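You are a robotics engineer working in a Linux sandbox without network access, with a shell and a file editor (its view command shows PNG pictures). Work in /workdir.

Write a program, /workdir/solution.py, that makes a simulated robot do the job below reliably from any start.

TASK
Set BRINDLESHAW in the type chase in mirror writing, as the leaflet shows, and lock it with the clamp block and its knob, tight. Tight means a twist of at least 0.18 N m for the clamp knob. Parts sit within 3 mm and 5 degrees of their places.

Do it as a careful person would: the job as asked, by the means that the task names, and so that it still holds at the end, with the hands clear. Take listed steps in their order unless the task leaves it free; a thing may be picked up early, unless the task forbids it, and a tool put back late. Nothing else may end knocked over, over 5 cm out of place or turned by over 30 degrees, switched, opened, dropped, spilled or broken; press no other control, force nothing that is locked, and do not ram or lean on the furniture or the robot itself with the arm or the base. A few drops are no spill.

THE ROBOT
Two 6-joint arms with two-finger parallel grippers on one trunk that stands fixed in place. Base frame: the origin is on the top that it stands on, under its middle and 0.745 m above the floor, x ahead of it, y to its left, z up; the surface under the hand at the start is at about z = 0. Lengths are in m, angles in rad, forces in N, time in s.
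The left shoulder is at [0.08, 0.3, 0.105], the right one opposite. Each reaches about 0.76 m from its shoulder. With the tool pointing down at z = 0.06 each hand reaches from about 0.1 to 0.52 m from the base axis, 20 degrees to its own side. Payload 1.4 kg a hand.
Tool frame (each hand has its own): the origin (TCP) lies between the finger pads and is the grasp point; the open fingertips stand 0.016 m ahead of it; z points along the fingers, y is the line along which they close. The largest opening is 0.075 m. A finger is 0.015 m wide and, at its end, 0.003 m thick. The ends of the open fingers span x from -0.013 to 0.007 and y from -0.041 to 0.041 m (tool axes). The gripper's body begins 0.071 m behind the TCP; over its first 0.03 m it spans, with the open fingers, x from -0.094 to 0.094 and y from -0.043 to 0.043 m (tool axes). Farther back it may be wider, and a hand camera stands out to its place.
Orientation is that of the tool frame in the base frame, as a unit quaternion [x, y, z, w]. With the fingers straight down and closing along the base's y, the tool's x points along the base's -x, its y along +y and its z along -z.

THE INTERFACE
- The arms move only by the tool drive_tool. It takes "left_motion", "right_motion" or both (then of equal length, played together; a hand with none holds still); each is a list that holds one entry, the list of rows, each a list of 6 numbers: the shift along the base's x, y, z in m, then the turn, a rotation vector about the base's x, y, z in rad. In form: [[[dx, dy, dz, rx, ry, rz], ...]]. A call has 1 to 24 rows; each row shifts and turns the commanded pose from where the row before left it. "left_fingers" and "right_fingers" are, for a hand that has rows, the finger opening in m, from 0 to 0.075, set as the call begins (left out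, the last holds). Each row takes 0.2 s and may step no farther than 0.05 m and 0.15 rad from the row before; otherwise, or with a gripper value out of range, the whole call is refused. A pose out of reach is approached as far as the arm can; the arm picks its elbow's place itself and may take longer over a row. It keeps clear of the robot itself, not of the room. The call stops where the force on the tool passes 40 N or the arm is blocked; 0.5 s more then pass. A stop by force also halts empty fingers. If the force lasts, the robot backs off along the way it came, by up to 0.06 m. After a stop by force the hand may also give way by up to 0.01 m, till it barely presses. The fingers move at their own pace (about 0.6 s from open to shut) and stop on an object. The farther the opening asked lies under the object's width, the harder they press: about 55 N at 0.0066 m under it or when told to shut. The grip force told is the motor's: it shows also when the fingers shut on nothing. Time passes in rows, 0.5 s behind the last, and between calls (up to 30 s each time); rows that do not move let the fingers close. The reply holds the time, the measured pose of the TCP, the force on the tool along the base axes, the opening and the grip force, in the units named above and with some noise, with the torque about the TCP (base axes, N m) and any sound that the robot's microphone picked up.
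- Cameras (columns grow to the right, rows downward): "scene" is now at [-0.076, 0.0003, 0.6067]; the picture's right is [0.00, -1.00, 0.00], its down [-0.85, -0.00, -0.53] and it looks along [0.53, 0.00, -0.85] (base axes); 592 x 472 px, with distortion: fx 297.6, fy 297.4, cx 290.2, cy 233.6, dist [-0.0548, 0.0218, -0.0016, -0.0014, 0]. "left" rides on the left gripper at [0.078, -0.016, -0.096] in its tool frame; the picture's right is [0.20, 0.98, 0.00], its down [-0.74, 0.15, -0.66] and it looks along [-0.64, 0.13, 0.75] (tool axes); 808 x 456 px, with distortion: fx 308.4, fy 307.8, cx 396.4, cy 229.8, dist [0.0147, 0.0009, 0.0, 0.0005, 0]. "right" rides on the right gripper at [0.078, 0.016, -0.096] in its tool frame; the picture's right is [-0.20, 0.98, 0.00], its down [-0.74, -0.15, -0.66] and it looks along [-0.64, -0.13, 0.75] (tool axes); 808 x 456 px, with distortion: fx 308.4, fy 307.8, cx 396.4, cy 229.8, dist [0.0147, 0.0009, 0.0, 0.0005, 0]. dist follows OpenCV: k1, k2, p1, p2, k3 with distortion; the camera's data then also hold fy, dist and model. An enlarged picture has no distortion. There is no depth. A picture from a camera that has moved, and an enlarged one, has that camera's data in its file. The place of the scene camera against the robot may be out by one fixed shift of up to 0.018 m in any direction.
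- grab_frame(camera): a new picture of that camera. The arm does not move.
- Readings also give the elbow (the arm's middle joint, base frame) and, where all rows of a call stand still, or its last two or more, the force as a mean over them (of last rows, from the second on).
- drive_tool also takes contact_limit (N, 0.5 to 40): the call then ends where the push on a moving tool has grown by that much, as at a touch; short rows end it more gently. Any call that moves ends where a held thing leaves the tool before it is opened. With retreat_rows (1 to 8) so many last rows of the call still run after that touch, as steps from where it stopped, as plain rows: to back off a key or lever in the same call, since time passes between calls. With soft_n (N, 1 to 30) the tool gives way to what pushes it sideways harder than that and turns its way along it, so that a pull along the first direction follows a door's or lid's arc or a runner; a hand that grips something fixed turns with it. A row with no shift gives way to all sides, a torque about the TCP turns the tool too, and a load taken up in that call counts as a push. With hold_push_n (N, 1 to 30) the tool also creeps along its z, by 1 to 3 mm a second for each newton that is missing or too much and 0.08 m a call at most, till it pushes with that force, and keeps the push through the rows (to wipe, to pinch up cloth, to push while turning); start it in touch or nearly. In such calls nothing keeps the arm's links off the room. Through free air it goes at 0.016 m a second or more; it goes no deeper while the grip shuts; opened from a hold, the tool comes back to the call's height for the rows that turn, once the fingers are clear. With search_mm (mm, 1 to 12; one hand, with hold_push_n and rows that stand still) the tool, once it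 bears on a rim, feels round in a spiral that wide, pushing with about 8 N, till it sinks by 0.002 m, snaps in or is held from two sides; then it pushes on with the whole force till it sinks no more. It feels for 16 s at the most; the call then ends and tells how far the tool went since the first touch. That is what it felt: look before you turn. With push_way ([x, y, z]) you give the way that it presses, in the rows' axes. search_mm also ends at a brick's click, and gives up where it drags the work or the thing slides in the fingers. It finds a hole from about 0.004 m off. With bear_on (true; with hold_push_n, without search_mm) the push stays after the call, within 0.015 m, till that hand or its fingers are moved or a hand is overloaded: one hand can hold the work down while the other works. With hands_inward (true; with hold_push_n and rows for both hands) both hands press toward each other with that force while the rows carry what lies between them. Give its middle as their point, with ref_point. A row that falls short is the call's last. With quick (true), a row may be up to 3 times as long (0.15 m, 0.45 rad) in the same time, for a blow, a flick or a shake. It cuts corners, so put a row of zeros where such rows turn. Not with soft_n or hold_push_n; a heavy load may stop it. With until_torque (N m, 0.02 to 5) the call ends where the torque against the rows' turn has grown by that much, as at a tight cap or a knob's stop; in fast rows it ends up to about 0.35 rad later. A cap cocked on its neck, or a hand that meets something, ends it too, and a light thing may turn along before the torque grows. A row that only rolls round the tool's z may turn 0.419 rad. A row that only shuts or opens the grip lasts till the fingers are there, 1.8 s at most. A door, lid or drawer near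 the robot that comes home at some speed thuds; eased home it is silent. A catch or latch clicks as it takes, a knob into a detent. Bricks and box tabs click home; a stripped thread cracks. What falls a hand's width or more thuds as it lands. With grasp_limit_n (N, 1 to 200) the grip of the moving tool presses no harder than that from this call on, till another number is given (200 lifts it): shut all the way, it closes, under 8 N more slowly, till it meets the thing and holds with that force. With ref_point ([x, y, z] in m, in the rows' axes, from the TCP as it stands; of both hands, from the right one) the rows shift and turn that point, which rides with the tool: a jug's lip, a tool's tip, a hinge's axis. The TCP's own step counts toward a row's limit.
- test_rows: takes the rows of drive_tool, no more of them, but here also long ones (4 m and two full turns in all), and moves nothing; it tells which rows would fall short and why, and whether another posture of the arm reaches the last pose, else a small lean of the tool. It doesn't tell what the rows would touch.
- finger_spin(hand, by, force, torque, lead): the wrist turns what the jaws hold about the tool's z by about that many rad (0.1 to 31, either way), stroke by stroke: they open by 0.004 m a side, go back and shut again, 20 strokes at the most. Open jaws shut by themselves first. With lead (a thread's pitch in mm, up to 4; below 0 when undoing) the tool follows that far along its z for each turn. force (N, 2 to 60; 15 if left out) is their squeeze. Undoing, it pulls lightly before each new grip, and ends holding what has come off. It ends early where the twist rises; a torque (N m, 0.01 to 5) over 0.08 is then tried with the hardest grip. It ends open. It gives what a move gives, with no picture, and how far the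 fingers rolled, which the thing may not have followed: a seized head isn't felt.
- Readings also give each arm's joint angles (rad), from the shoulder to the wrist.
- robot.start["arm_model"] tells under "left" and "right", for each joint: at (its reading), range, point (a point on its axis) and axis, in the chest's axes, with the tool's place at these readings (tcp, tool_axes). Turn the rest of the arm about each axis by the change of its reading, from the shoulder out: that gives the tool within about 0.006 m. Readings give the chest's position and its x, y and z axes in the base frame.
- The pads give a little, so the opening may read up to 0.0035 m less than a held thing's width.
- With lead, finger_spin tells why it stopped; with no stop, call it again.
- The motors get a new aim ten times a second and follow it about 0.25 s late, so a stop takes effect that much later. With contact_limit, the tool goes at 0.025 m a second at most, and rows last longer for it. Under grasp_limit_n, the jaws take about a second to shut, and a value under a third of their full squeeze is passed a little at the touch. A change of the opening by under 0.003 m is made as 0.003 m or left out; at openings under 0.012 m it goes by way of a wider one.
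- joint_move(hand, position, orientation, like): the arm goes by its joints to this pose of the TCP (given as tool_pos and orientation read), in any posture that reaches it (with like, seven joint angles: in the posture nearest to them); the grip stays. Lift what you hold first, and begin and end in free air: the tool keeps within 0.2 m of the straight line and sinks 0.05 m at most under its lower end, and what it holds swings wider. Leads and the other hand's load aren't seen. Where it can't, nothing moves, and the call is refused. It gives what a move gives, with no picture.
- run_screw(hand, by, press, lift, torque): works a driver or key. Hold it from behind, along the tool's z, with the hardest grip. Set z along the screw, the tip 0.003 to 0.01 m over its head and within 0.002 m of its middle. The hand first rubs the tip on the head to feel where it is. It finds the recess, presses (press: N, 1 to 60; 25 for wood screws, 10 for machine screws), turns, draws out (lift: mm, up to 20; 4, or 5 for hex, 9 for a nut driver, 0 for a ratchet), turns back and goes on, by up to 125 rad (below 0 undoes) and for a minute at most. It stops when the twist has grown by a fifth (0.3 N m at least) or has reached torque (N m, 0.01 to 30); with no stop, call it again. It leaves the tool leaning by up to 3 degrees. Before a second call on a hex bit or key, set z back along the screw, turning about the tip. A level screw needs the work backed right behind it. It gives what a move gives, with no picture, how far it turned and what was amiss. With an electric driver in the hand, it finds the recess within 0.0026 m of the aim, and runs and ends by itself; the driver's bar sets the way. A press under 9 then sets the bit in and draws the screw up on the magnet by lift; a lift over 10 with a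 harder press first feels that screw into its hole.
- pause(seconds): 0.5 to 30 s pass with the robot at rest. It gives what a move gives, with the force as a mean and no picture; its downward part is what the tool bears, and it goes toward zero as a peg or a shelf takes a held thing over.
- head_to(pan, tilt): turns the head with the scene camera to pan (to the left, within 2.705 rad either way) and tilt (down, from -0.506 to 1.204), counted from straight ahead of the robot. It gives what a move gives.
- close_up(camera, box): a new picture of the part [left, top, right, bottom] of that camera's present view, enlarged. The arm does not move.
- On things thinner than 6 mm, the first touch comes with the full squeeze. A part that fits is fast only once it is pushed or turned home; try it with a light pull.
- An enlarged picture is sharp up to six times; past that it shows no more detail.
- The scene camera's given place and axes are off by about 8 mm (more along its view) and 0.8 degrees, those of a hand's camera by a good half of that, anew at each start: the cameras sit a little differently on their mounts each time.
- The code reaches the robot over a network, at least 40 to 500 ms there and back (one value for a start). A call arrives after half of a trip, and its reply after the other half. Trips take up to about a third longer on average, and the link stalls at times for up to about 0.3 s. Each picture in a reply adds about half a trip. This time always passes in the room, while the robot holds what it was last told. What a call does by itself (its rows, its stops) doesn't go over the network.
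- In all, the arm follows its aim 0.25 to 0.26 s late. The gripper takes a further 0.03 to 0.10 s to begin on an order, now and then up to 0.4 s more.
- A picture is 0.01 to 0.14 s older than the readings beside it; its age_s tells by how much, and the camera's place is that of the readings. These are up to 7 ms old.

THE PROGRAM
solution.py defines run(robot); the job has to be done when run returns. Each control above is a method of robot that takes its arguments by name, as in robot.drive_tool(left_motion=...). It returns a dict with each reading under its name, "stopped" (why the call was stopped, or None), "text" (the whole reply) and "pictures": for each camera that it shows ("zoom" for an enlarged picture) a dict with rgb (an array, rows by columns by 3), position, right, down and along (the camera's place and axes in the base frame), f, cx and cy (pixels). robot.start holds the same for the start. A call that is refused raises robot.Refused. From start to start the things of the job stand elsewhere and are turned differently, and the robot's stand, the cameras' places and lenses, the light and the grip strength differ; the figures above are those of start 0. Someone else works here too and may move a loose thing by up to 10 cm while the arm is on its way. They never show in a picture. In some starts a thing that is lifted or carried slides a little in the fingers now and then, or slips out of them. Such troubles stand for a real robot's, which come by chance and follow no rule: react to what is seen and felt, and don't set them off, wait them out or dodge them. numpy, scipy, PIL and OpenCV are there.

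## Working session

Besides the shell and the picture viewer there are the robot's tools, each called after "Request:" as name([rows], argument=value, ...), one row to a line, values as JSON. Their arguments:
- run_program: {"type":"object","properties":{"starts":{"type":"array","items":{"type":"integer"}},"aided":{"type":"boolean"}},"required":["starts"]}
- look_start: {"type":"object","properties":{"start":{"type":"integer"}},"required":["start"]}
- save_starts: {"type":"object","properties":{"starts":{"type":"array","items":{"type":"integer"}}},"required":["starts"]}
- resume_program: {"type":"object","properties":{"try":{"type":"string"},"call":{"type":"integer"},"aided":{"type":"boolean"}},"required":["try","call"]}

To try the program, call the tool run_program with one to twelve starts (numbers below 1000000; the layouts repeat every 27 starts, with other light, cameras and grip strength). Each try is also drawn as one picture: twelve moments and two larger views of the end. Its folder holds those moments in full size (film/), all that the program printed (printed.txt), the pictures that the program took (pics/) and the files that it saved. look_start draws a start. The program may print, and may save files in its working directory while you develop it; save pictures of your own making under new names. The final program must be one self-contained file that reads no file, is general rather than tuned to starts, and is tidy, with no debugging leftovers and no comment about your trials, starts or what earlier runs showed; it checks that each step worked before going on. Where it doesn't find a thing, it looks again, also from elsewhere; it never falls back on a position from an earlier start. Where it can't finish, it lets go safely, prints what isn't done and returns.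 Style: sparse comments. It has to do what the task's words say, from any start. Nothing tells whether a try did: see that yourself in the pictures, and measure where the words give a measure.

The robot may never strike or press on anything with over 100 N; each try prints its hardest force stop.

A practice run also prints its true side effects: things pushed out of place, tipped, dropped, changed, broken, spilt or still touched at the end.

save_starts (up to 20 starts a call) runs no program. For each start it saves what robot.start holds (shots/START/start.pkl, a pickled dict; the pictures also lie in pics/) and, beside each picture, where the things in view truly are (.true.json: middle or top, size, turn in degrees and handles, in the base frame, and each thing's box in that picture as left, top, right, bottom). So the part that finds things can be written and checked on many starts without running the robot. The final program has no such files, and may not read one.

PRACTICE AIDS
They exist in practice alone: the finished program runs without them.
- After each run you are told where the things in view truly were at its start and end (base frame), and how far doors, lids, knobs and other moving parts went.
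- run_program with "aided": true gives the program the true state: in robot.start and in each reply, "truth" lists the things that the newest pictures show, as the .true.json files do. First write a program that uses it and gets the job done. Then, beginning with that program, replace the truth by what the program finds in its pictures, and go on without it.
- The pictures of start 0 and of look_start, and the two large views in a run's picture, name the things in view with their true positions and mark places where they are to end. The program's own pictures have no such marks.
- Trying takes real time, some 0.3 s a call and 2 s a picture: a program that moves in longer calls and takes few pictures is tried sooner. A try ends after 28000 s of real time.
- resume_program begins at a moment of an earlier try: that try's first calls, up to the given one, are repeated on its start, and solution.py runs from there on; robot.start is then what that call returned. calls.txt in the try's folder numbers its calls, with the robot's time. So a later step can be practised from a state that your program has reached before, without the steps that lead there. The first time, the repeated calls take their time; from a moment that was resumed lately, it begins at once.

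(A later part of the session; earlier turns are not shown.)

```bash
cd /workdir && ls && cat build.sh && wc src/*.py && cat src/plan.py
```

```text
an1.pkl
an1.py
an10.py
an11.py
an12.py
an13.py
an14.py
an15.py
an16.py
an17.py
an18.py
an19.py
an2.py
an20.py
an21.py
an22.py
an23.py
an24.py
an25.py
an26.py
an27.py
an28.py
an29.py
an3.py
an30.py
an31.py
an32.py
an33.py
an34.py
an35.py
an36.py
an37.py
an38.py
an39.py
an4.py
an40.py
an41.py
an42.py
an43.py
an44.py
an45.py
an46.py
an47.py
an48.py
an5.py
an6.py
an7.py
an8.py
an9.py
blocks.pkl
build.sh
calib0.py
calib1.py
calib2.py
calib3.py
calib4.py
calib5.py
calib6.py
calib7.py
calib8.py
cap
cap.py
cards.pkl
dev.py
devutil.py
ed.py
fallen.pkl
feas.py
lay.py
layouts.pkl
mont.py
o0.txt
o1.txt
offline.py
pics
plot.py
replay.py
runs
shots
sol_dev020.py
sol_v2.py
solution.py
src
src_old
src_v1
src_v2
src_v3
src_v4
src_v5
start0
t1.py
tr.npy
v
#!/bin/sh
cd /workdir/src && cat kin.py view.py track.py models.py solids.py find.py world.py sight.py "$@" devlog.py > ../solution.py && cd .. && python3 -c "import ast;ast.parse(open('solution.py').read())"
   114    416   3813 src/devlog.py
    21    136   1230 src/e1.py
    24    133   1051 src/e10.py
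    61    432   3097 src/e2.py
    29    192   1475 src/e3.py
    32    190   1331 src/e4.py
   182    970   7972 src/e5.py
    34    344   1837 src/e6.py
    48    297   2338 src/e7.py
    34    124   1189 src/e8.py
    52    247   2293 src/e9.py
    60    273   2300 src/exparm.py
   143   1037   7903 src/find.py
   519   2800  24653 src/job.py
    75    390   2484 src/kin.py
   276   1927  13304 src/models.py
     2      5     34 src/parts.py
   245   1759  12631 src/plan.py
   285   1962  15838 src/sight.py
    70    440   3087 src/solids.py
   142    970   6987 src/track.py
    56    330   2465 src/view.py
   293   1449  12574 src/world.py
  2797  16823 131886 total


GRIP_LOW = 11.9 * MM
CARRY = 0.054
FINGER_SIDE = np.vstack([np.linspace(a, b, 25) for a, b in (((7, 0, -8), (7, 0, 16)), ((7, 0, 16), (-5.3, 0, 16)),
                                                             ((-5.3, 0, 16), (-25, 0, -8)))]) * MM
# Turn about the part's z, lean about the closing line, and how little that way of holding is liked.
SETTING_GRIPS = ((0, 0, 0), (0, -0.18, 0.1), (0, 0.2, 0.3), (0, -0.35, 0.3), (math.pi, -0.35, 0.6), (math.pi, -0.2, 1.2))
KNOB_LEANS = (0, -0.3, 0.3)
# The hand leans this far to take a fallen part, and as far the other way to put it down; its weight does the rest.
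RIGHTING = 0.63
MOVING_GRIPS = tuple((turn, lean, 0.3 + abs(lean)) for turn in np.arange(4) * math.pi / 2 for lean in (0, -0.35, 0.3))


def finger_reach(t, top):
    """The fingers' lowest point in a part's frame, and from where to where along x they reach below top."""
    p = apply(t, FINGER_SIDE)
    low = p[p[:, 2] < max(top, p[:, 2].min() + MM)]
    return p[:, 2].min(), low[:, 0].min(), low[:, 0].max()


@lru_cache(None)
def grasp(name, turn, lean, setting, height=0.4):
    """The tool in a part's frame. For setting, the fingers keep clear of the part's neighbour in the row."""
    t = pose(r=rot((0, 0, turn * setting)) @ rot((math.pi, 0, 0)) @ rot((0, lean, 0)))
    low = KNOB_NECK if name == "knob" else GRIP_LOW if setting else height * size_of(name)[2]
    t[2, 3] = low - finger_reach(t, 0)[0]
    _, back, front = finger_reach(t, min(size_of(name)[2], SHOULDER))
    if name != "knob" or lean:
        t[0, 3] = -(back + front) / 2
    if name != "knob" and setting:
        t[0, 3] = min(t[0, 3], size_of(name)[0] / 2 - front - 1.3 * MM)
    return t if setting else pose(r=(0, 0, turn)) @ t


def righting_grasp(name, turn):
    t = pose(r=rot((0, 0, turn)) @ rot((math.pi, 0, 0)) @ rot((0, -RIGHTING * math.cos(turn), 0)))
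    t[2, 3] = max(size_of(name)[2] / 2 - 6 * MM, 2.5 * MM) - finger_reach(t, 0)[0]
    t[0, 3] = -apply(t, (0, 0, TIP))[0] - 2 * MM
    return t


def righted(name, g):
    """What a part held by the grip g is when it has been put down, and its frame in the one that it comes to rest in."""
    if not fallen(name) or g[0, 2] > -0.45:
        return name, np.eye(4)
    (x, _, z), lie = size_of(name), int(name[-1])
    tipped = pose((z / 2, 0, 0), (0, max(math.asin(g[0, 2]) - RIGHTING, -math.pi / 2), 0)) @ pose((x / 2, 0, 0))
    return (part_of(name) + "1", tipped) if lie == 4 else (part_of(name), pose(r=(0, 0, -lie * math.pi / 2)) @ tipped)


def grips(name, setting):
    if name == "knob":
        return [(grasp(name, turn, lean, setting), abs(lean)) for turn in np.arange(12) * math.pi / 6 for lean in KNOB_LEANS]
    if setting:
        return [(grasp(name, turn, lean, True), cost) for turn, lean, cost in SETTING_GRIPS]
    return [(g, cost + 2 * (height - 0.4)) for turn, lean, cost in MOVING_GRIPS for height in (0.4, 0.68)[:1 + fallen(name)]
            if width_in(name, g := grasp(name, turn, lean, False, height)) < 0.04]


def width_in(name, g):
    return 2 * KNOB_R if name == "knob" else np.abs(g[:2, 1]) @ size_of(name)[:2]


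def cheapest(ways):
    return sorted(ways, key=lambda way: way[0])


def carried(t):
    return lift(max(CARRY - t[2, 3], 0.035)) @ t


def perch(hand, heading, radius=0.2, z=0.155):
    a = SIDE[hand] * heading
    return pose((0.06 + radius * math.cos(a), 0.3 * SIDE[hand] + radius * math.sin(a), z),
                rot((0, 0, a)) @ rot((0, math.pi, 0)))


class Planner(Sight):
    """Chooses grips, places and ways that the arms can take without touching anything."""
    MARGIN = 0.012

    def other(self, arm):
        return self.arms[arm is self.arms[0]]

    def fixtures(self):
        return grown(MAST, 0.014) + (card_solids(self.world["card"]) if "card" in self.world else [])

    def clearance(self, arm, q, opening, solids):
        own = arm.solids(q, opening)
        return min(distance(points_of(own[1:]), solids), distance(points_of(own[6:]), own[:3]) - 0.002)

    def rest(self, arm):
        """Joints at which an arm is out of the other's way."""
        choices = [arm.joints(perch(arm.name, heading)) for heading in (0.9, 1.3, 0.5, 0.1)]
        return next((q for q in choices if self.clearance(arm, q, 0.04, self.fixtures()) > 0.03), choices[-1])

    def strain(self, arm, t):
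        """How near a tool pose takes an arm to its limits: 0 with room to spare, None beyond them."""
        q = arm.joints(t)
        room = min((q - Q_LOW).min(), (Q_HIGH - q).min(), (q[2] - 0.45) / 2)
        return None if room < 0.06 else max(0.25 - room, 0) * 4 + max(0.8 - q[2], 0) * 5

    def brushes(self, arm, tool, opening):
        """Whether a hand that leans far over would touch the top, a tray or a standing thing."""
        things = [s for name, t in self.all_things().items() if not fallen(name) for s in solids_of(name, t)]
        points = np.vstack([points_of(things), *[(*xy, 0.012) for xy in self.clutter]])
        return (tool[2, 2] > -math.cos(RIGHTING + 0.06)
                or distance(points, arm.solids(arm.joints(tool), opening)[5:]) < 0.007)

    def effort(self, arm, t, g, solids, opening):
        """The cost of holding a part at t by the grip g and of lifting it from there, or None if it cannot be done."""
        tools = [t @ g, carried(t) @ g]
        strains = [self.strain(arm, tool) for tool in tools]
        if None in strains or tools[0][2, 2] > -math.cos(0.5) and self.brushes(arm, tools[0], opening):
            return None
        room = min(self.clearance(arm, arm.joints(tool), opening, solids) for tool in tools)
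        return None if room < self.MARGIN - 0.004 else max(strains) + 40 * max(0.03 - room, 0)

    def surroundings(self, arm):
        other = self.other(arm)
        return self.fixtures() + other.solids(self.rest(other), 0.04)

    def can_reach(self, arm, t, room):
        return self.strain(arm, t) is not None and self.clearance(arm, arm.joints(t), 0.075, self.surroundings(arm)) > room

    def neighbours(self, name):
        return [s for other, t in self.all_things().items() if other != name for s in solids_of(other, t)]

    def crowding(self, arm, name, g):
        """A cost for open fingers that would come down askew, or on or near other things."""
        tool, width = self.world[name] @ g, width_in(name, g)
        tips = [apply(tool, FINGER_SIDE + (0, s * (width / 2 + y), 0)) for s in (1, -1) for y in (0.003, 0.01, 0.017)]
        roots = points_of(arm.solids(arm.joints(tool), width + 0.016)[-3:-1])
        room = min(distance(np.vstack([*tips, roots]), self.neighbours(name)), np.min(tips, (0, 1))[2])
        return 1000 * max(0.0015 - room, 0) + 4 * abs(tool[2, 1])

    def ways_to_hold(self, name, t, setting):
        """(cost, arm, grip) for all that can take a part at t, the cheapest first."""
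        found = []
        for arm in self.arms:
            solids = self.surroundings(arm)
            for g, cost in grips(name, setting):
                effort = self.effort(arm, t, g, solids, width_in(name, g) + 0.016)
                if effort is not None:
                    found.append((cost + effort, arm, g))
        return cheapest(found)

    def arc(self, arm, at, g):
        """(cost, first, last): the headings between which an arm can best turn the knob at a place, clockwise."""
        solids, step, best = self.surroundings(arm), math.pi / 18, None
        efforts = [self.effort(arm, pose(at, (0, 0, -k * step)), g, solids, 0.045) for k in range(36)]
        for k in range(36):
            span = list(takewhile(lambda effort: effort is not None, (efforts[(k + j) % 36] for j in range(14))))
            for n in range(4, len(span) + 1):
                way = max(span[:n]) + 2.5 / (n - 1), -k * step, -(k + n - 1) * step
                best = min(best or way, way)
        return best

    def spots(self, name, near):
        """Free places on the top, the nearest to a point first."""
        hull = cv2.convexHull(np.float32([t[:2, 3] for t in self.world.things().values()] + self.clutter + [(0.06, 0.3), (0.06, -0.3)]))
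        solids = self.neighbours(name) + MAST + [(pose((0.06, y, 0)), (-0.06, -0.11, 0), (0.06, 0.11, 0.1)) for y in (-0.3, 0.3)]
        grid = np.stack(np.meshgrid(np.arange(-0.1, 0.5, 0.02), np.arange(-0.6, 0.61, 0.02)), -1).reshape(-1, 2)
        room = 0.03 + size_of(name)[0] / 2
        for xy in grid[np.argsort(np.linalg.norm(grid - near, axis=1))]:
            if (cv2.pointPolygonTest(hull, tuple(map(float, xy)), True) > 0.01
                    and distance(np.array([(*xy, 0.01)]), solids) > room
                    and all(np.linalg.norm(xy - at) > room for at in self.clutter)):
                yield xy

    def relay(self, name, arm, g, onward, near):
        """(cost, pose) of a place where an arm can put a part down for one of the onward ways to take it up."""
        solids = {a: self.surroundings(a) for a in self.arms}
        opening, best = width_in(name, g) + 0.016, None
        for count, xy in enumerate(self.spots(name, near)):
            for yaw in np.arange(12) * math.pi / 6:
                t = pose((*xy, 0), (0, 0, yaw))
                if self.strain(arm, t @ g) is None:
                    continue
                for cost, taker, h in onward:
                    if self.strain(taker, t @ h) is None or best and cost > best[0]:
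                        continue
                    efforts = self.effort(arm, t, g, solids[arm], opening), self.effort(taker, t, h, solids[taker], opening)
                    if None not in efforts:
                        total = cost + sum(efforts) + np.linalg.norm(xy - near)
                        best = min(best or (total, t), (total, t), key=lambda b: b[0])
            if best and (best[0] < onward[0][0] + 0.35 or count > 30):
                break
        return best

    def path(self, arm, a, b):
        """Joint steps from a to b on which the tool does not sag."""
        ends = [forward(arm.name, q + arm.error) for q in (a, b)]
        steps = []
        for s in np.linspace(0, 1, int(np.abs(b - a).max() / 0.07) + 2)[1:]:
            q = a + s * (b - a)
            t = forward(arm.name, q + arm.error)
            level = inverse(arm.name, lift(max(ends[0][2, 3] + s * (ends[1] - ends[0])[2, 3] - t[2, 3], 0)) @ t)
            if np.abs(level - arm.error - q).max() < 0.5:
                q = np.clip(level - arm.error, np.minimum(Q_LOW + 0.02, q), np.maximum(Q_HIGH - 0.02, q))
            steps.append(q)
        return steps

    def route(self, arm, goal):
        """Joint steps to the goal: straight if that is free, otherwise by two trees that grow from both ends."""
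        solids = self.fixtures() + self.other(arm).solids()
        opening = max(arm.opening, 0.045)
        need = min(0.025, *(self.clearance(arm, q, opening, solids) - 0.002 for q in (arm.q, goal)))

        def free_steps(a, b):
            return list(takewhile(lambda q: self.clearance(arm, q, opening, solids) > need, self.path(arm, a, b)))

        def joined(a, b):
            return len(free_steps(a, b)) == len(self.path(arm, a, b))
        rng, ways = np.random.default_rng(0), [[[arm.q]], [[goal]]]
        stops = [arm.q, goal] if joined(arm.q, goal) else None
        for k in range(300):
            if stops:
                break
            q = inverse(arm.name, perch(arm.name, 0, rng.uniform(0.12, 0.33), rng.uniform(0.075, 0.16)))
            q[0] = rng.uniform(min(arm.q[0], goal[0]) - 0.6, max(arm.q[0], goal[0]) + 0.6)
            q[5] = rng.uniform(-1.9, 1.9)
            if (q < Q_LOW + 0.06).any() or (q > Q_HIGH - 0.06).any():
                continue
            ends = []
            for tree in ways[::1 - 2 * (k % 2)]:
                way = min(tree, key=lambda way: np.linalg.norm((way[-1] - q) * (1, 1, 1, 1, 1, 0.4)))
                steps = free_steps(way[-1], q)
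                if not steps:
                    break
                tree.append(way + steps[-1:])
                ends.append(tree[-1])
                if len(ends) == 2 and np.abs(steps[-1] - q).max() < 1e-3:
                    first, second = ends[::1 - 2 * (k % 2)]
                    stops = first + second[-2::-1]
                q = steps[-1]
        if not stops:
            raise Trouble(f"no free way for the {arm.name} arm")
        steps, k = [], 0
        while k < len(stops) - 1:
            j = next(j for j in range(len(stops) - 1, k, -1) if j == k + 1 or joined(stops[k], stops[j]))
            steps, k = steps + self.path(arm, stops[k], stops[j]), j
        note("route", arm.name, len(stops) - 2, len(steps), round(need, 3))
        return steps
```

```bash
cd /workdir && cat src/job.py
```

```text
WORD = "BRINDLESHAW"
PARTS = (*WORD, "block", "knob")
TIGHT = 0.4
KNOB_RUN = 2 * math.pi * (STUD_TOP - FLOOR - BLOCK[2]) / PITCH
# Heading from the shoulder, roll of the hand and distance from the shoulder.
LOOKOUTS = ((0.9, 0, 0.2), (0.1, 0, 0.2), (-0.7, 0, 0.2), (0.9, -1.5, 0.32), (0.9, 1.5, 0.2), (1.7, 1.5, 0.32),
            (0.9, 0, 0.32), (-0.7, 1.5, 0.2), (-1.4, 0, 0.2), (1.7, 0, 0.2))


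def place_of(name):
    """Where a part belongs, in the frame of the chase. The word starts at the end that is away from the stud."""
    if name == "block":
        return pose((STUD_X - HOLE_X, 0, FLOOR))
    if name == "knob":
        return pose((STUD_X, 0, FLOOR + BLOCK[2]))
    k = WORD.index(name)
    play = (1.0 + 0.15 * k) * MM
    return pose((CHANNEL_END - play - sum(WIDTH[c] for c in WORD[:k]) - WIDTH[name] / 2, 0, FLOOR))


def unturned(g):
    return pose(r=(0, 0, -yaw_of(g))) @ g


def turning(at, g, first, last):
    """Tool poses that turn a knob about its axis from one heading to another."""
    return [pose(at, (0, 0, yaw)) @ g for yaw in np.linspace(first, last, int(abs(first - last) / 0.11) + 2)]


class Job(Planner):
    def __init__(self, robot):
        super().__init__(robot)
        self.tried, self.misjudged, self.turned = Counter(), Counter(), 0.0

    def go(self, arm, q, fingers=None):
        arm.reset_aim()
        steps = self.route(arm, q)
        arm.move(steps[:-1] + [q + arm.lead(q - arm.q)] * 2, fingers=fingers)

    def travel(self, arm, t, fingers=None):
        self.park(self.other(arm))
        self.go(arm, arm.joints(t), fingers)

    def park(self, arm):
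        q = self.rest(arm)
        if np.abs(q - arm.q).max() > 0.1:
            self.go(arm, q)

    def tour(self, arm, lookouts):
        """Takes an arm to each of the lookouts that it can get to."""
        for heading, roll, radius in lookouts:
            t = perch(arm.name, heading, radius) @ pose(r=(0, 0, roll * SIDE[arm.name]))
            if self.can_reach(arm, t, 0.025):
                try:
                    self.travel(arm, t, None if arm.holds else 0.075)
                except Trouble:
                    continue
                yield arm

    def viewpoints(self):
        """Moves the head and the arms from one place to look from to the next."""
        for arm in sorted(self.arms, key=lambda arm: -np.abs(arm.q - self.rest(arm)).max()):
            if not arm.holds:
                arm.grip(0.075)
                yield arm
        for pans, lookouts in (((0, 0.8, -0.8), ()), ((-0.8, 0, 0.8, 1.7, -1.7), LOOKOUTS[:3]), ((-0.8, 0, 0.8), LOOKOUTS[3:])):
            for pan in pans:
                self.head.turn(pan)
                yield self.head
            for arm in self.arms:
                for _ in self.tour(arm, lookouts):
                    yield arm
                    self.head.turn(SIDE[arm.name] * 0.8)
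                    yield self.head
                self.park(arm)

    def search(self, *names):
        cameras = self.viewpoints()
        while self.missing(names):
            camera = next(cameras, None)
            if not camera:
                raise NotFound("not found: " + ", ".join(sorted(self.missing(names))))
            self.scan(camera, self.missing(EVERYTHING))

    def survey(self):
        for arm in self.arms:
            arm.calibrate()
        for pan in (0, 0.8, -0.8, -1.7, -2.6, 1.7, 2.6):
            if abs(pan) < 1 or "card" not in self.world:
                self.head.turn(pan)
                self.scan(self.head, self.missing(EVERYTHING) | {"card"})
        for arm in self.arms:
            for _ in self.tour(arm, LOOKOUTS[:3]):
                if not arm.calibrated:
                    arm.calibrate()
                self.scan(arm, EVERYTHING - {"card"})
            self.park(arm)
        for pan in (-0.8, 0, 0.8):
            self.head.turn(pan)
            self.scan(self.head, self.missing(EVERYTHING) | {"card", "chase"})
            self.map_clutter(self.look(self.head))
        self.search("chase", *PARTS)

    def map_clutter(self, view):
        g = Ground(view, 0.008, 0.015)
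        warm = g.tint((1, 0, -1))
        for i, j in np.argwhere(g.seen & (warm > g.usual(warm) + 0.09)):
            xy = g.low + g.step * np.array([j, i])
            if any(apart(pose((*xy, 0)), t) < 0.12 for t in self.world.things().values()):
                self.clutter.append(xy)

    def spot_again(self, arm, name):
        """Looks at a thing from close by, and forgets where it was if it is not in view."""
        w = self.world
        at = apply(w[name], (0, 0, 0.015))
        if name == "chase":
            seen = self.follow(name, [self.look(arm, apply(arm.tool, (0, 0, 0.03)), 0.05), self.look(arm)], 0.005)
        elif fallen(name) or name in self.dropped - WIDTH.keys():
            seen = self.find_fallen(arm, part_of(name), apply(w[name], size_of(name) * (0, 0, 0.5)))
            if seen and seen != name:
                raise Trouble(f"{part_of(name)} lies another way up")
        elif name in WIDTH:
            view = self.look(arm, at, 0.045)
            seen = name in self.read_letters(view, at, 0.04, set(WIDTH))
            if not seen and not any(apart(w[name], t) < 0.012 for other, t in w.things().items() if other not in (name, "chase")):
                seen = self.follow(name, [view])
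        else:
            seen = self.follow(name, [self.look(arm, at, 0.045)])
        if not seen and name not in self.scan(arm, {name}):
            w.forget(name)
            raise Trouble(f"{name} is not where it was")

    def goal(self, name):
        return self.world["chase"] @ place_of(part_of(name))

    def ways_to_set(self, name):
        """(cost, arm, grip) for all that can put a part in its place, or right a fallen one, the cheapest first."""
        if fallen(name):
            return [(cost, arm, righting_grasp(name, turn)) for turn, cost in ((math.pi, 0), (0, 0.3)) for arm in self.arms]
        if name != "knob":
            return self.ways_to_hold(name, self.goal(name), True)
        arcs = [(arm, lean, self.arc(arm, self.goal(name)[:3, 3], grasp(name, 0, lean, True)))
                for arm in self.arms for lean in KNOB_LEANS]
        return cheapest((arc[0] + abs(lean) + 0.1 * (k % 3 > 0), arm, grasp(name, k * math.pi / 6, lean, True))
                        for arm, lean, arc in arcs if arc for k in range(12))

    def ranked(self, name, ways):
        return cheapest((cost + self.crowding(arm, name, g) + 0.3 * self.tried[name, arm, g.tobytes()], arm, g)
                        for cost, arm, g in ways)

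    def choose(self, name):
        """The arm and the grip with which to take a part up: one that can set it, or else one to pass it on."""
        here = self.world[name]
        ways = self.ranked(name, [(cost + effort, arm, g) for cost, arm, g in self.ways_to_set(name)
                                  if (effort := self.effort(arm, here, g, self.surroundings(arm), 0.04)) is not None])
        if ways and ways[0][0] < 2.5:
            note("direct", name, ways[0][1].name, round(ways[0][0], 2), rotvec(ways[0][2]))
            return ways[0][1:]
        firsts = self.ranked(name, self.ways_to_hold(name, here, False))
        for cost, arm, g in firsts[:6]:
            relay = self.relay_for(name, arm, g)
            if relay and not (ways and ways[0][0] < cost + relay[0] + 1):
                note("relay", name, arm.name, round(cost, 2), rotvec(g), round(relay[0], 2), relay[1][:2, 3] * 1e3)
                return arm, g
        if ways or firsts:
            return (ways or firsts)[0][1:]
        raise Trouble(f"no arm can take {name}")

    def relay_for(self, name, arm, g):
        onward = self.ways_to_set(name)[:4]
        return self.relay(name, arm, g, onward, self.goal(name)[:2, 3]) if onward else None

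    def reach(self, arm, name, g):
        """Brings the open fingers around a part, looking at it on the way."""
        w = self.world
        planned = w[name]

        def wanted():
            return w[name] @ pose(r=(0, 0, yaw_of(planned) - yaw_of(w[name]))) @ g if name == "knob" else w[name] @ g
        self.travel(arm, carried(planned) @ g, fingers=min(width_in(name, g) + 0.024, 0.075))
        self.spot_again(arm, name)
        if (apart(planned, w[name]) > 0.03 or np.linalg.norm(rotvec(inv(arm.tool) @ wanted())) > 0.5
                or self.effort(arm, wanted() @ inv(g), g, self.surroundings(arm), 0.04) is None):
            raise Trouble(f"{name} lies elsewhere")
        above = lift(size_of(name)[2] + 0.005 - finger_reach(g, 0)[0])
        for _ in range(3):
            arm.settle(above @ wanted(), tries=2)
            if not self.follow(name, [self.look(arm, apply(w[name], (0, 0, 0.015)), 0.03)]):
                raise Trouble(f"{name} is not under the hand")
            if apart(wanted(), arm.tool) < 0.9 * MM:
                break
        arm.line(wanted())
        note("at grasp", difference(wanted(), arm.tool, np.zeros(3)) * U)

    def pick(self, name):
        w = self.world
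        arm, g = self.choose(name)
        self.tried[name, arm, g.tobytes()] += 1
        self.reach(arm, name, g)
        width = width_in(name, g)
        arm.grip(max(width - 0.008, 0), 5)
        note("gripped", arm.opening, arm.squeeze)
        if abs(arm.opening - width) > 0.004 or arm.squeeze < 15:
            raise Trouble(f"{name} is not between the fingers")
        t = w[name]
        w.forget(name)
        arm.holds, arm.in_hand = name, inv(arm.tool) @ t
        arm.in_hand[1, 3] -= apply(arm.in_hand, (0, 0, 0.015))[1]
        arm.line(carried(t) @ inv(t) @ arm.tool, 0.012)
        self.check_held(arm)

    def look_at_held(self, arm):
        return self.look(arm, apply(arm.tool @ arm.in_hand, (0, 0, 0.012)), 0.03 + 0.02 * (arm.holds == "block"))

    def check_held(self, arm, view=None):
        if arm.squeeze < 10 or not self.sight_held(arm, view or self.look_at_held(arm)):
            raise Trouble(f"{arm.holds} is not seen in the hand")

    def release(self, arm, level):
        """Lets go of a part that stands on a level, and lifts the hand off it."""
        arm.relax()
        name, t = arm.holds, arm.tool @ arm.in_hand
        arm.grip(min(arm.opening + 0.01, 0.075))
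        arm.holds, self.facing[name] = None, yaw_of(t)
        self.world.put(name, pose((*t[:2, 3], level), (0, 0, yaw_of(t))), standing(0.002, 0.03))
        arm.line(lift(0.004) @ carried(t) @ inv(t) @ arm.tool, 0.01)

    def set_down(self, arm):
        """Puts the held part on a free place, from where it can be taken another way."""
        name, tipped = righted(arm.holds, inv(arm.in_hand))
        g = tipped @ inv(arm.in_hand)
        for _ in range(4):
            relay = "chase" in self.world and self.relay_for(name, arm, g) or self.relay(name, arm, g, [(0, arm, g)], arm.tool[:2, 3])
            if not relay:
                raise Trouble(f"no place to put {name} down")
            t = relay[1]
            # The place counts as taken unless all goes well there.
            self.clutter.append(t[:2, 3])
            self.travel(arm, carried(t) @ g)
            view = self.look(arm, t[:3, 3], 0.06)
            self.hide_held(view)
            if max(self.wood_around(view, t, radius) for radius in (0.012, 0.025, 0.035)) < 0.15:
                break
        self.sight_held(arm, self.look_at_held(arm))
        down = t @ tipped @ inv(arm.in_hand)
        arm.line(lift(0.01) @ down, 0.01)
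        arm.line(lift(-0.002) @ down, 0.004)
        self.clutter.pop()
        arm.holds, arm.in_hand = name, arm.in_hand @ inv(tipped)
        self.release(arm, 0)
        self.spot_again(arm, name)

    def held_in_chase(self, arm, down=False):
        """Looks at the chase and at the held part, and tells where the part is in the chase's frame."""
        views = [self.look(arm, apply(arm.tool, (0, 0, 0.02)), 0.045), self.look(arm)]
        if down:
            self.sight_held(arm, views[0], (1,))
        else:
            self.check_held(arm, views[0])
        if not self.follow("chase", views):
            raise Trouble("the chase is not under the hand")
        note("IN CHASE", (self.felt_in_chase(arm) - place_of(arm.holds)[:3, 3]) * 1e3, arm.force)
        return self.felt_in_chase(arm)

    def tool_for(self, arm, t):
        return self.world["chase"] @ t @ inv(arm.in_hand)

    def felt_in_chase(self, arm):
        return (inv(self.world["chase"]) @ arm.tool @ arm.in_hand)[:3, 3]

    def hover(self, arm, t, tolerance):
        """Holds the part still at t in the chase's frame, within the tolerances along x and y."""
        for k in range(8):
            arm.settle(self.tool_for(arm, t), min(tolerance), 3)
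            if (np.abs(self.held_in_chase(arm) - t[:3, 3])[:2] < np.add(tolerance, 0.1 * MM * k)).all():
                return
        raise Trouble(f"{arm.holds} does not come to rest over its place")

    def approach(self, arm, t):
        self.travel(arm, self.tool_for(arm, carried(t)))
        self.spot_again(arm, "chase")
        self.check_held(arm)
        if not self.can_set(arm) or apart(self.tool_for(arm, t), arm.tool) > 0.03:
            raise Trouble(f"{arm.holds} cannot be set from here")

    def set_letter(self, arm):
        name = arm.holds
        free = min([place_of(name)[0, 3] - 2 * MM] + [t[0, 3] - (WIDTH[c] + WIDTH[name]) / 2 for c, t in self.row.items()])
        self.approach(arm, pose((free, 0, FLOOR)))
        for gap in (4 * MM, 6 * MM, 9 * MM, 12 * MM):
            back = pose((free - gap, 0, FLOOR))
            self.hover(arm, lift(0.015) @ back, (2 * MM, 0.9 * MM))
            arm.line(self.tool_for(arm, lift(MM) @ back))
            if self.felt_in_chase(arm)[2] < FLOOR + 0.0055:
                break
            arm.line(lift(0.012) @ arm.tool)
        else:
            raise Trouble(f"{name} does not go into the chase")
        # A held letter is judged a little off, by an amount that goes with the arm and the way round of the grip.
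        manner = arm, arm.in_hand[0, 0] > 0
        self.slide(arm, pose((-self.misjudged[manner], 0, 0)) @ place_of(name))
        felt = self.felt_in_chase(arm)[0] + self.misjudged[manner]
        self.leave_in_chase(arm)
        self.misjudged[manner] += 0.6 * np.clip((inv(self.world["chase"]) @ self.world[name])[0, 3] - felt, -3 * MM, 3 * MM)
        note("misjudged", round(self.misjudged[manner] * 1e3, 1))

    def slide(self, arm, place):
        """Moves the held letter along the chase's floor to a place, pushing the row ahead of it if need be."""
        early, late, most = np.array((-0.7, 0.7, 9) if arm.holds == WORD[-1] else (-2.5, 1.2, 6)) * MM
        ahead, way, looked = MM, 1, False
        for _ in takewhile(lambda _: ahead < most, range(16)):
            short = place[0, 3] - self.felt_in_chase(arm)[0]
            note("slide", round(short * 1e3, 1), round(ahead * 1e3, 1), self.felt_in_chase(arm)[1:] * 1e3 - (0, 12.4), arm.force)
            if not early < short < late:
                if short * way < 0:
                    ahead, way = ahead / 2 - way * MM / 2, -way
                arm.line(self.tool_for(arm, pose((ahead, 0, MM)) @ place), 0.003)
                ahead, looked = ahead + way * 0.8 * MM, False
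            elif looked:
                break
            else:
                arm.relax()
                self.held_in_chase(arm, down=True)
                looked = True

    def leave_in_chase(self, arm):
        """Lets go of a part, and measures from above where it has come to sit."""
        w, name = self.world, arm.holds
        self.release(arm, FLOOR)
        up = lift(0.04) @ arm.tool
        arm.line(up if self.can_reach(arm, up, 0.012) else arm.tool, 0.02, fingers=0.075)
        views = [self.look(arm, apply(w[name], (0, 0, 0.02)), 0.045), self.look(arm)]
        if not (self.follow("chase", views) and self.follow(name, views[:1])):
            w.forget(name)
            raise Trouble(f"{name} is not seen in the chase")

    def set_block(self, arm):
        place = place_of("block")
        self.approach(arm, place)
        # Depth is what the camera judges least well, so further tries go toward it and away from it.
        toward = math.copysign(MM, (inv(self.world["chase"]) @ arm.eye)[0, 3] - place[0, 3])
        for off in (0, 1.6, -1.6, 3.2, -3.2):
            place = pose((off * toward, 0, 0)) @ place_of("block")
            self.hover(arm, lift(STUD_TOP - FLOOR + 0.0045) @ place, (0.6 * MM, 0.5 * MM))
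            arm.line(self.tool_for(arm, lift(STUD_TOP - FLOOR - 0.008) @ place), 0.003)
            if self.felt_in_chase(arm)[2] < STUD_TOP - 0.003:
                break
            arm.line(lift(0.008) @ arm.tool)
        else:
            raise Trouble("the block does not go over the stud")
        arm.line(self.tool_for(arm, lift(-MM) @ place), 0.004)
        note("block down", self.felt_in_chase(arm) * 1e3)
        if self.felt_in_chase(arm)[2] > FLOOR + 0.006:
            raise Trouble("the block does not go down into the chase")
        self.leave_in_chase(arm)

    def knob_arc(self, arm, g):
        return self.arc(arm, self.goal("knob")[:3, 3], unturned(g))

    def set_knob(self, arm):
        """Starts the knob on the stud's thread."""
        _, first, last = self.knob_arc(arm, inv(arm.in_hand))

        def on_stud(height):
            return pose((STUD_X, 0, STUD_TOP + height), (0, 0, first - yaw_of(inv(arm.in_hand)) - yaw_of(self.world["chase"])))
        self.approach(arm, on_stud(0))
        self.hover(arm, on_stud(0.004), (0.5 * MM, 0.5 * MM))
        arm.drive(arm.straight(self.tool_for(arm, on_stud(-0.004)), 0.003))
        at = (lift(-0.002) @ arm.tool @ arm.in_hand)[:3, 3]
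        arm.drive(arm.along(turning(at, unturned(inv(arm.in_hand)), first, last)), until_torque=0.35)
        self.turned = first - last
        self.release(arm, STUD_TOP - PITCH)
        self.world.loosen("knob", [0, 0, 1.5 * MM, 0, 0, 0])

    def tighten(self):
        """Runs the knob down the stud stroke by stroke with a light grip, and then turns it tight with a hard one."""
        w, ways = self.world, self.ways_to_set("knob")
        if not ways:
            raise Trouble("no arm can turn the knob")
        arm, g = ways[0][1], unturned(ways[0][2])
        _, first, last = self.knob_arc(arm, g)
        self.reach(arm, "knob", pose(r=(0, 0, first - yaw_of(w["knob"]))) @ g)

        def sweep(a, b):
            return arm.along(turning(w["knob"][:3, 3], g, a, b))

        def open_and_turn_back(look):
            turn = (first - last) / 2 - math.remainder(yaw_of(arm.tool) - (first + last) / 2, 2 * math.pi)
            self.turned += turn
            w["knob"][2, 3] -= PITCH * turn / (2 * math.pi)
            arm.grip(2 * KNOB_R + 0.014, 2)
            arm.move(sweep(first - turn, first))
            if look:
                w.loosen("knob", [MM, MM, MM / 2, 0, 0, 0.1])
                if not self.follow("knob", [self.look(arm, apply(w["knob"], (0, 0, 0.015)), 0.04)]):
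                    raise Trouble("the knob is not on the stud")
            wanted = pose(w["knob"][:3, 3], (0, 0, first)) @ g
            note("knob", w["knob"][:3, 3] * 1e3, "miss", difference(wanted, arm.tool, np.zeros(3)) * U)
            if np.linalg.norm((wanted - arm.tool)[:3, 3]) > 2.5 * MM:
                arm.line(wanted)

        def turns_tight():
            arm.grip(0, 6, grasp_limit_n=200)
            twists = [0.0]
            for yaw in np.arange(first, max(last, first - 0.8), -0.035):
                arm.move(sweep(yaw, yaw - 0.035)[-1:] * 2)
                twists.append(arm.twist)
                note("final", round(yaw - first, 3), arm.force, arm.twist, (arm.aim - arm.q) * 1e3, state())
                twist = np.mean(twists[-3:])
                if twist > TIGHT or len(twists) > 5 and twist < 0.13:
                    break
            return twist > TIGHT

        for stroke in takewhile(lambda _: self.turned < 2 * KNOB_RUN, range(100)):
            arm.grip(0, 6, grasp_limit_n=12)
            stopped = arm.drive(sweep(first, last), until_torque=0.35)
            note("stroke", stroke, bool(stopped), round(self.turned, 1), arm.force, arm.twist, state())
            firm = stopped or self.turned > KNOB_RUN - 2 * math.pi
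            open_and_turn_back(firm or stroke % 4 == 0)
            if firm:
                if turns_tight():
                    arm.relax()
                    arm.grip(2 * KNOB_R + 0.014)
                    arm.drive(arm.straight(lift(0.04) @ arm.tool, 0.01))
                    return
                open_and_turn_back(False)
        raise Trouble("the knob does not get tight")

    def can_set(self, arm):
        name, g = arm.holds, inv(arm.in_hand)
        if fallen(name):
            return False
        if name == "knob":
            return abs(g[2, 1]) < 0.1 and self.knob_arc(arm, g) is not None
        low, _, front = finger_reach(g, SHOULDER)
        note("grip low, front", round(low * 1e3, 1), round((size_of(name)[0] / 2 - front) * 1e3, 1))
        return (abs(g[1, 1]) > 0.9 and 9.5 * MM < low < 17 * MM and front < size_of(name)[0] / 2 + 1.2 * MM
                and self.effort(arm, self.goal(name), g, self.surroundings(arm), 0.03) is not None)

    def in_place(self, name, slack):
        """Whether a part sits at its place; the last letter has to leave room for the block."""
        miss = difference(self.goal(name), self.world[name], np.zeros(3))
        if np.linalg.norm(miss[:3]) < 0.015:
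            note("SET", name, miss * U)
        if name == "knob":
            return np.linalg.norm(miss[:2]) < 5 * MM and miss[2] > -4 * MM
        along = (0.9 if name == WORD[-1] else 3.3) * MM + slack
        return (np.abs(miss[[0, 1, 2, 5]]) < (along, 2.5 * MM, 4 * MM, 0.08)).all()

    def recover(self):
        """Opens the hands that hold nothing, and lifts both clear of the work."""
        for arm in self.arms:
            if arm.holds and arm.squeeze < 10:
                self.dropped.add(part_of(arm.holds))
                self.facing[arm.holds], arm.holds = yaw_of(arm.tool @ arm.in_hand), None
            if not arm.holds:
                arm.grip(min(max(arm.opening + 0.01, 0.035), 0.075), grasp_limit_n=200)
            clear = 0.1 if "block" in self.row else 0.085
            if arm.tool[2, 3] < clear - 0.007:
                arm.drive(arm.straight(lift(clear - arm.tool[2, 3]) @ arm.tool, 0.01))

    def bring(self, name):
        """Takes one step after the other till a part is in its place. Tells what kept it from that, if anything."""
        w, patience, fails, trouble = self.world, 10, 0, "it does not stay in its place"
        for step in takewhile(lambda _: patience > 0, range(30)):
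            try:
                self.search("chase", name)
                arm = next((arm for arm in self.arms if arm.holds), None)
                if arm and fails < 2 and self.can_set(arm):
                    {"block": self.set_block, "knob": self.set_knob}.get(name, self.set_letter)(arm)
                elif arm:
                    self.set_down(arm)
                elif name not in w or not self.in_place(name, 0.1 * MM * min(step, 6)):
                    fails = 0
                    self.pick(self.known_as(name))
                else:
                    if name == "knob":
                        self.tighten()
                    self.row[name] = pose(((inv(w["chase"]) @ w[name])[0, 3], 0, place_of(name)[2, 3]))
                    w.forget(name)
                    return None
            except Trouble as error:
                note("TROUBLE", str(error))
                trouble, fails, patience = str(error), fails + 1, patience - (4 if isinstance(error, NotFound) else 1)
                self.recover()
        return trouble

    def withdraw(self):
        """Puts down what is still held and takes the hands clear."""
        for arm in self.arms:
            with suppress(Trouble):
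                if arm.holds:
                    self.set_down(arm)
            if arm.holds:
                arm.drive(arm.straight(lift(-(arm.tool @ arm.in_hand)[2, 3]) @ arm.tool), contact_limit=10)
                arm.holds = None
            self.recover()
        for arm in self.arms:
            with suppress(Trouble):
                self.park(arm)


def run(robot):
    job = Job(robot)
    try:
        job.survey()
    except Trouble:
        job.recover()
    for k, name in enumerate(PARTS):
        trouble = job.bring(name)
        if trouble:
            print(f"Not done: {', '.join(PARTS[k:])} ({trouble}).")
            break
    else:
        print(f"{WORD} is set and the knob is tight.")
    job.withdraw()
    devend(job)
```

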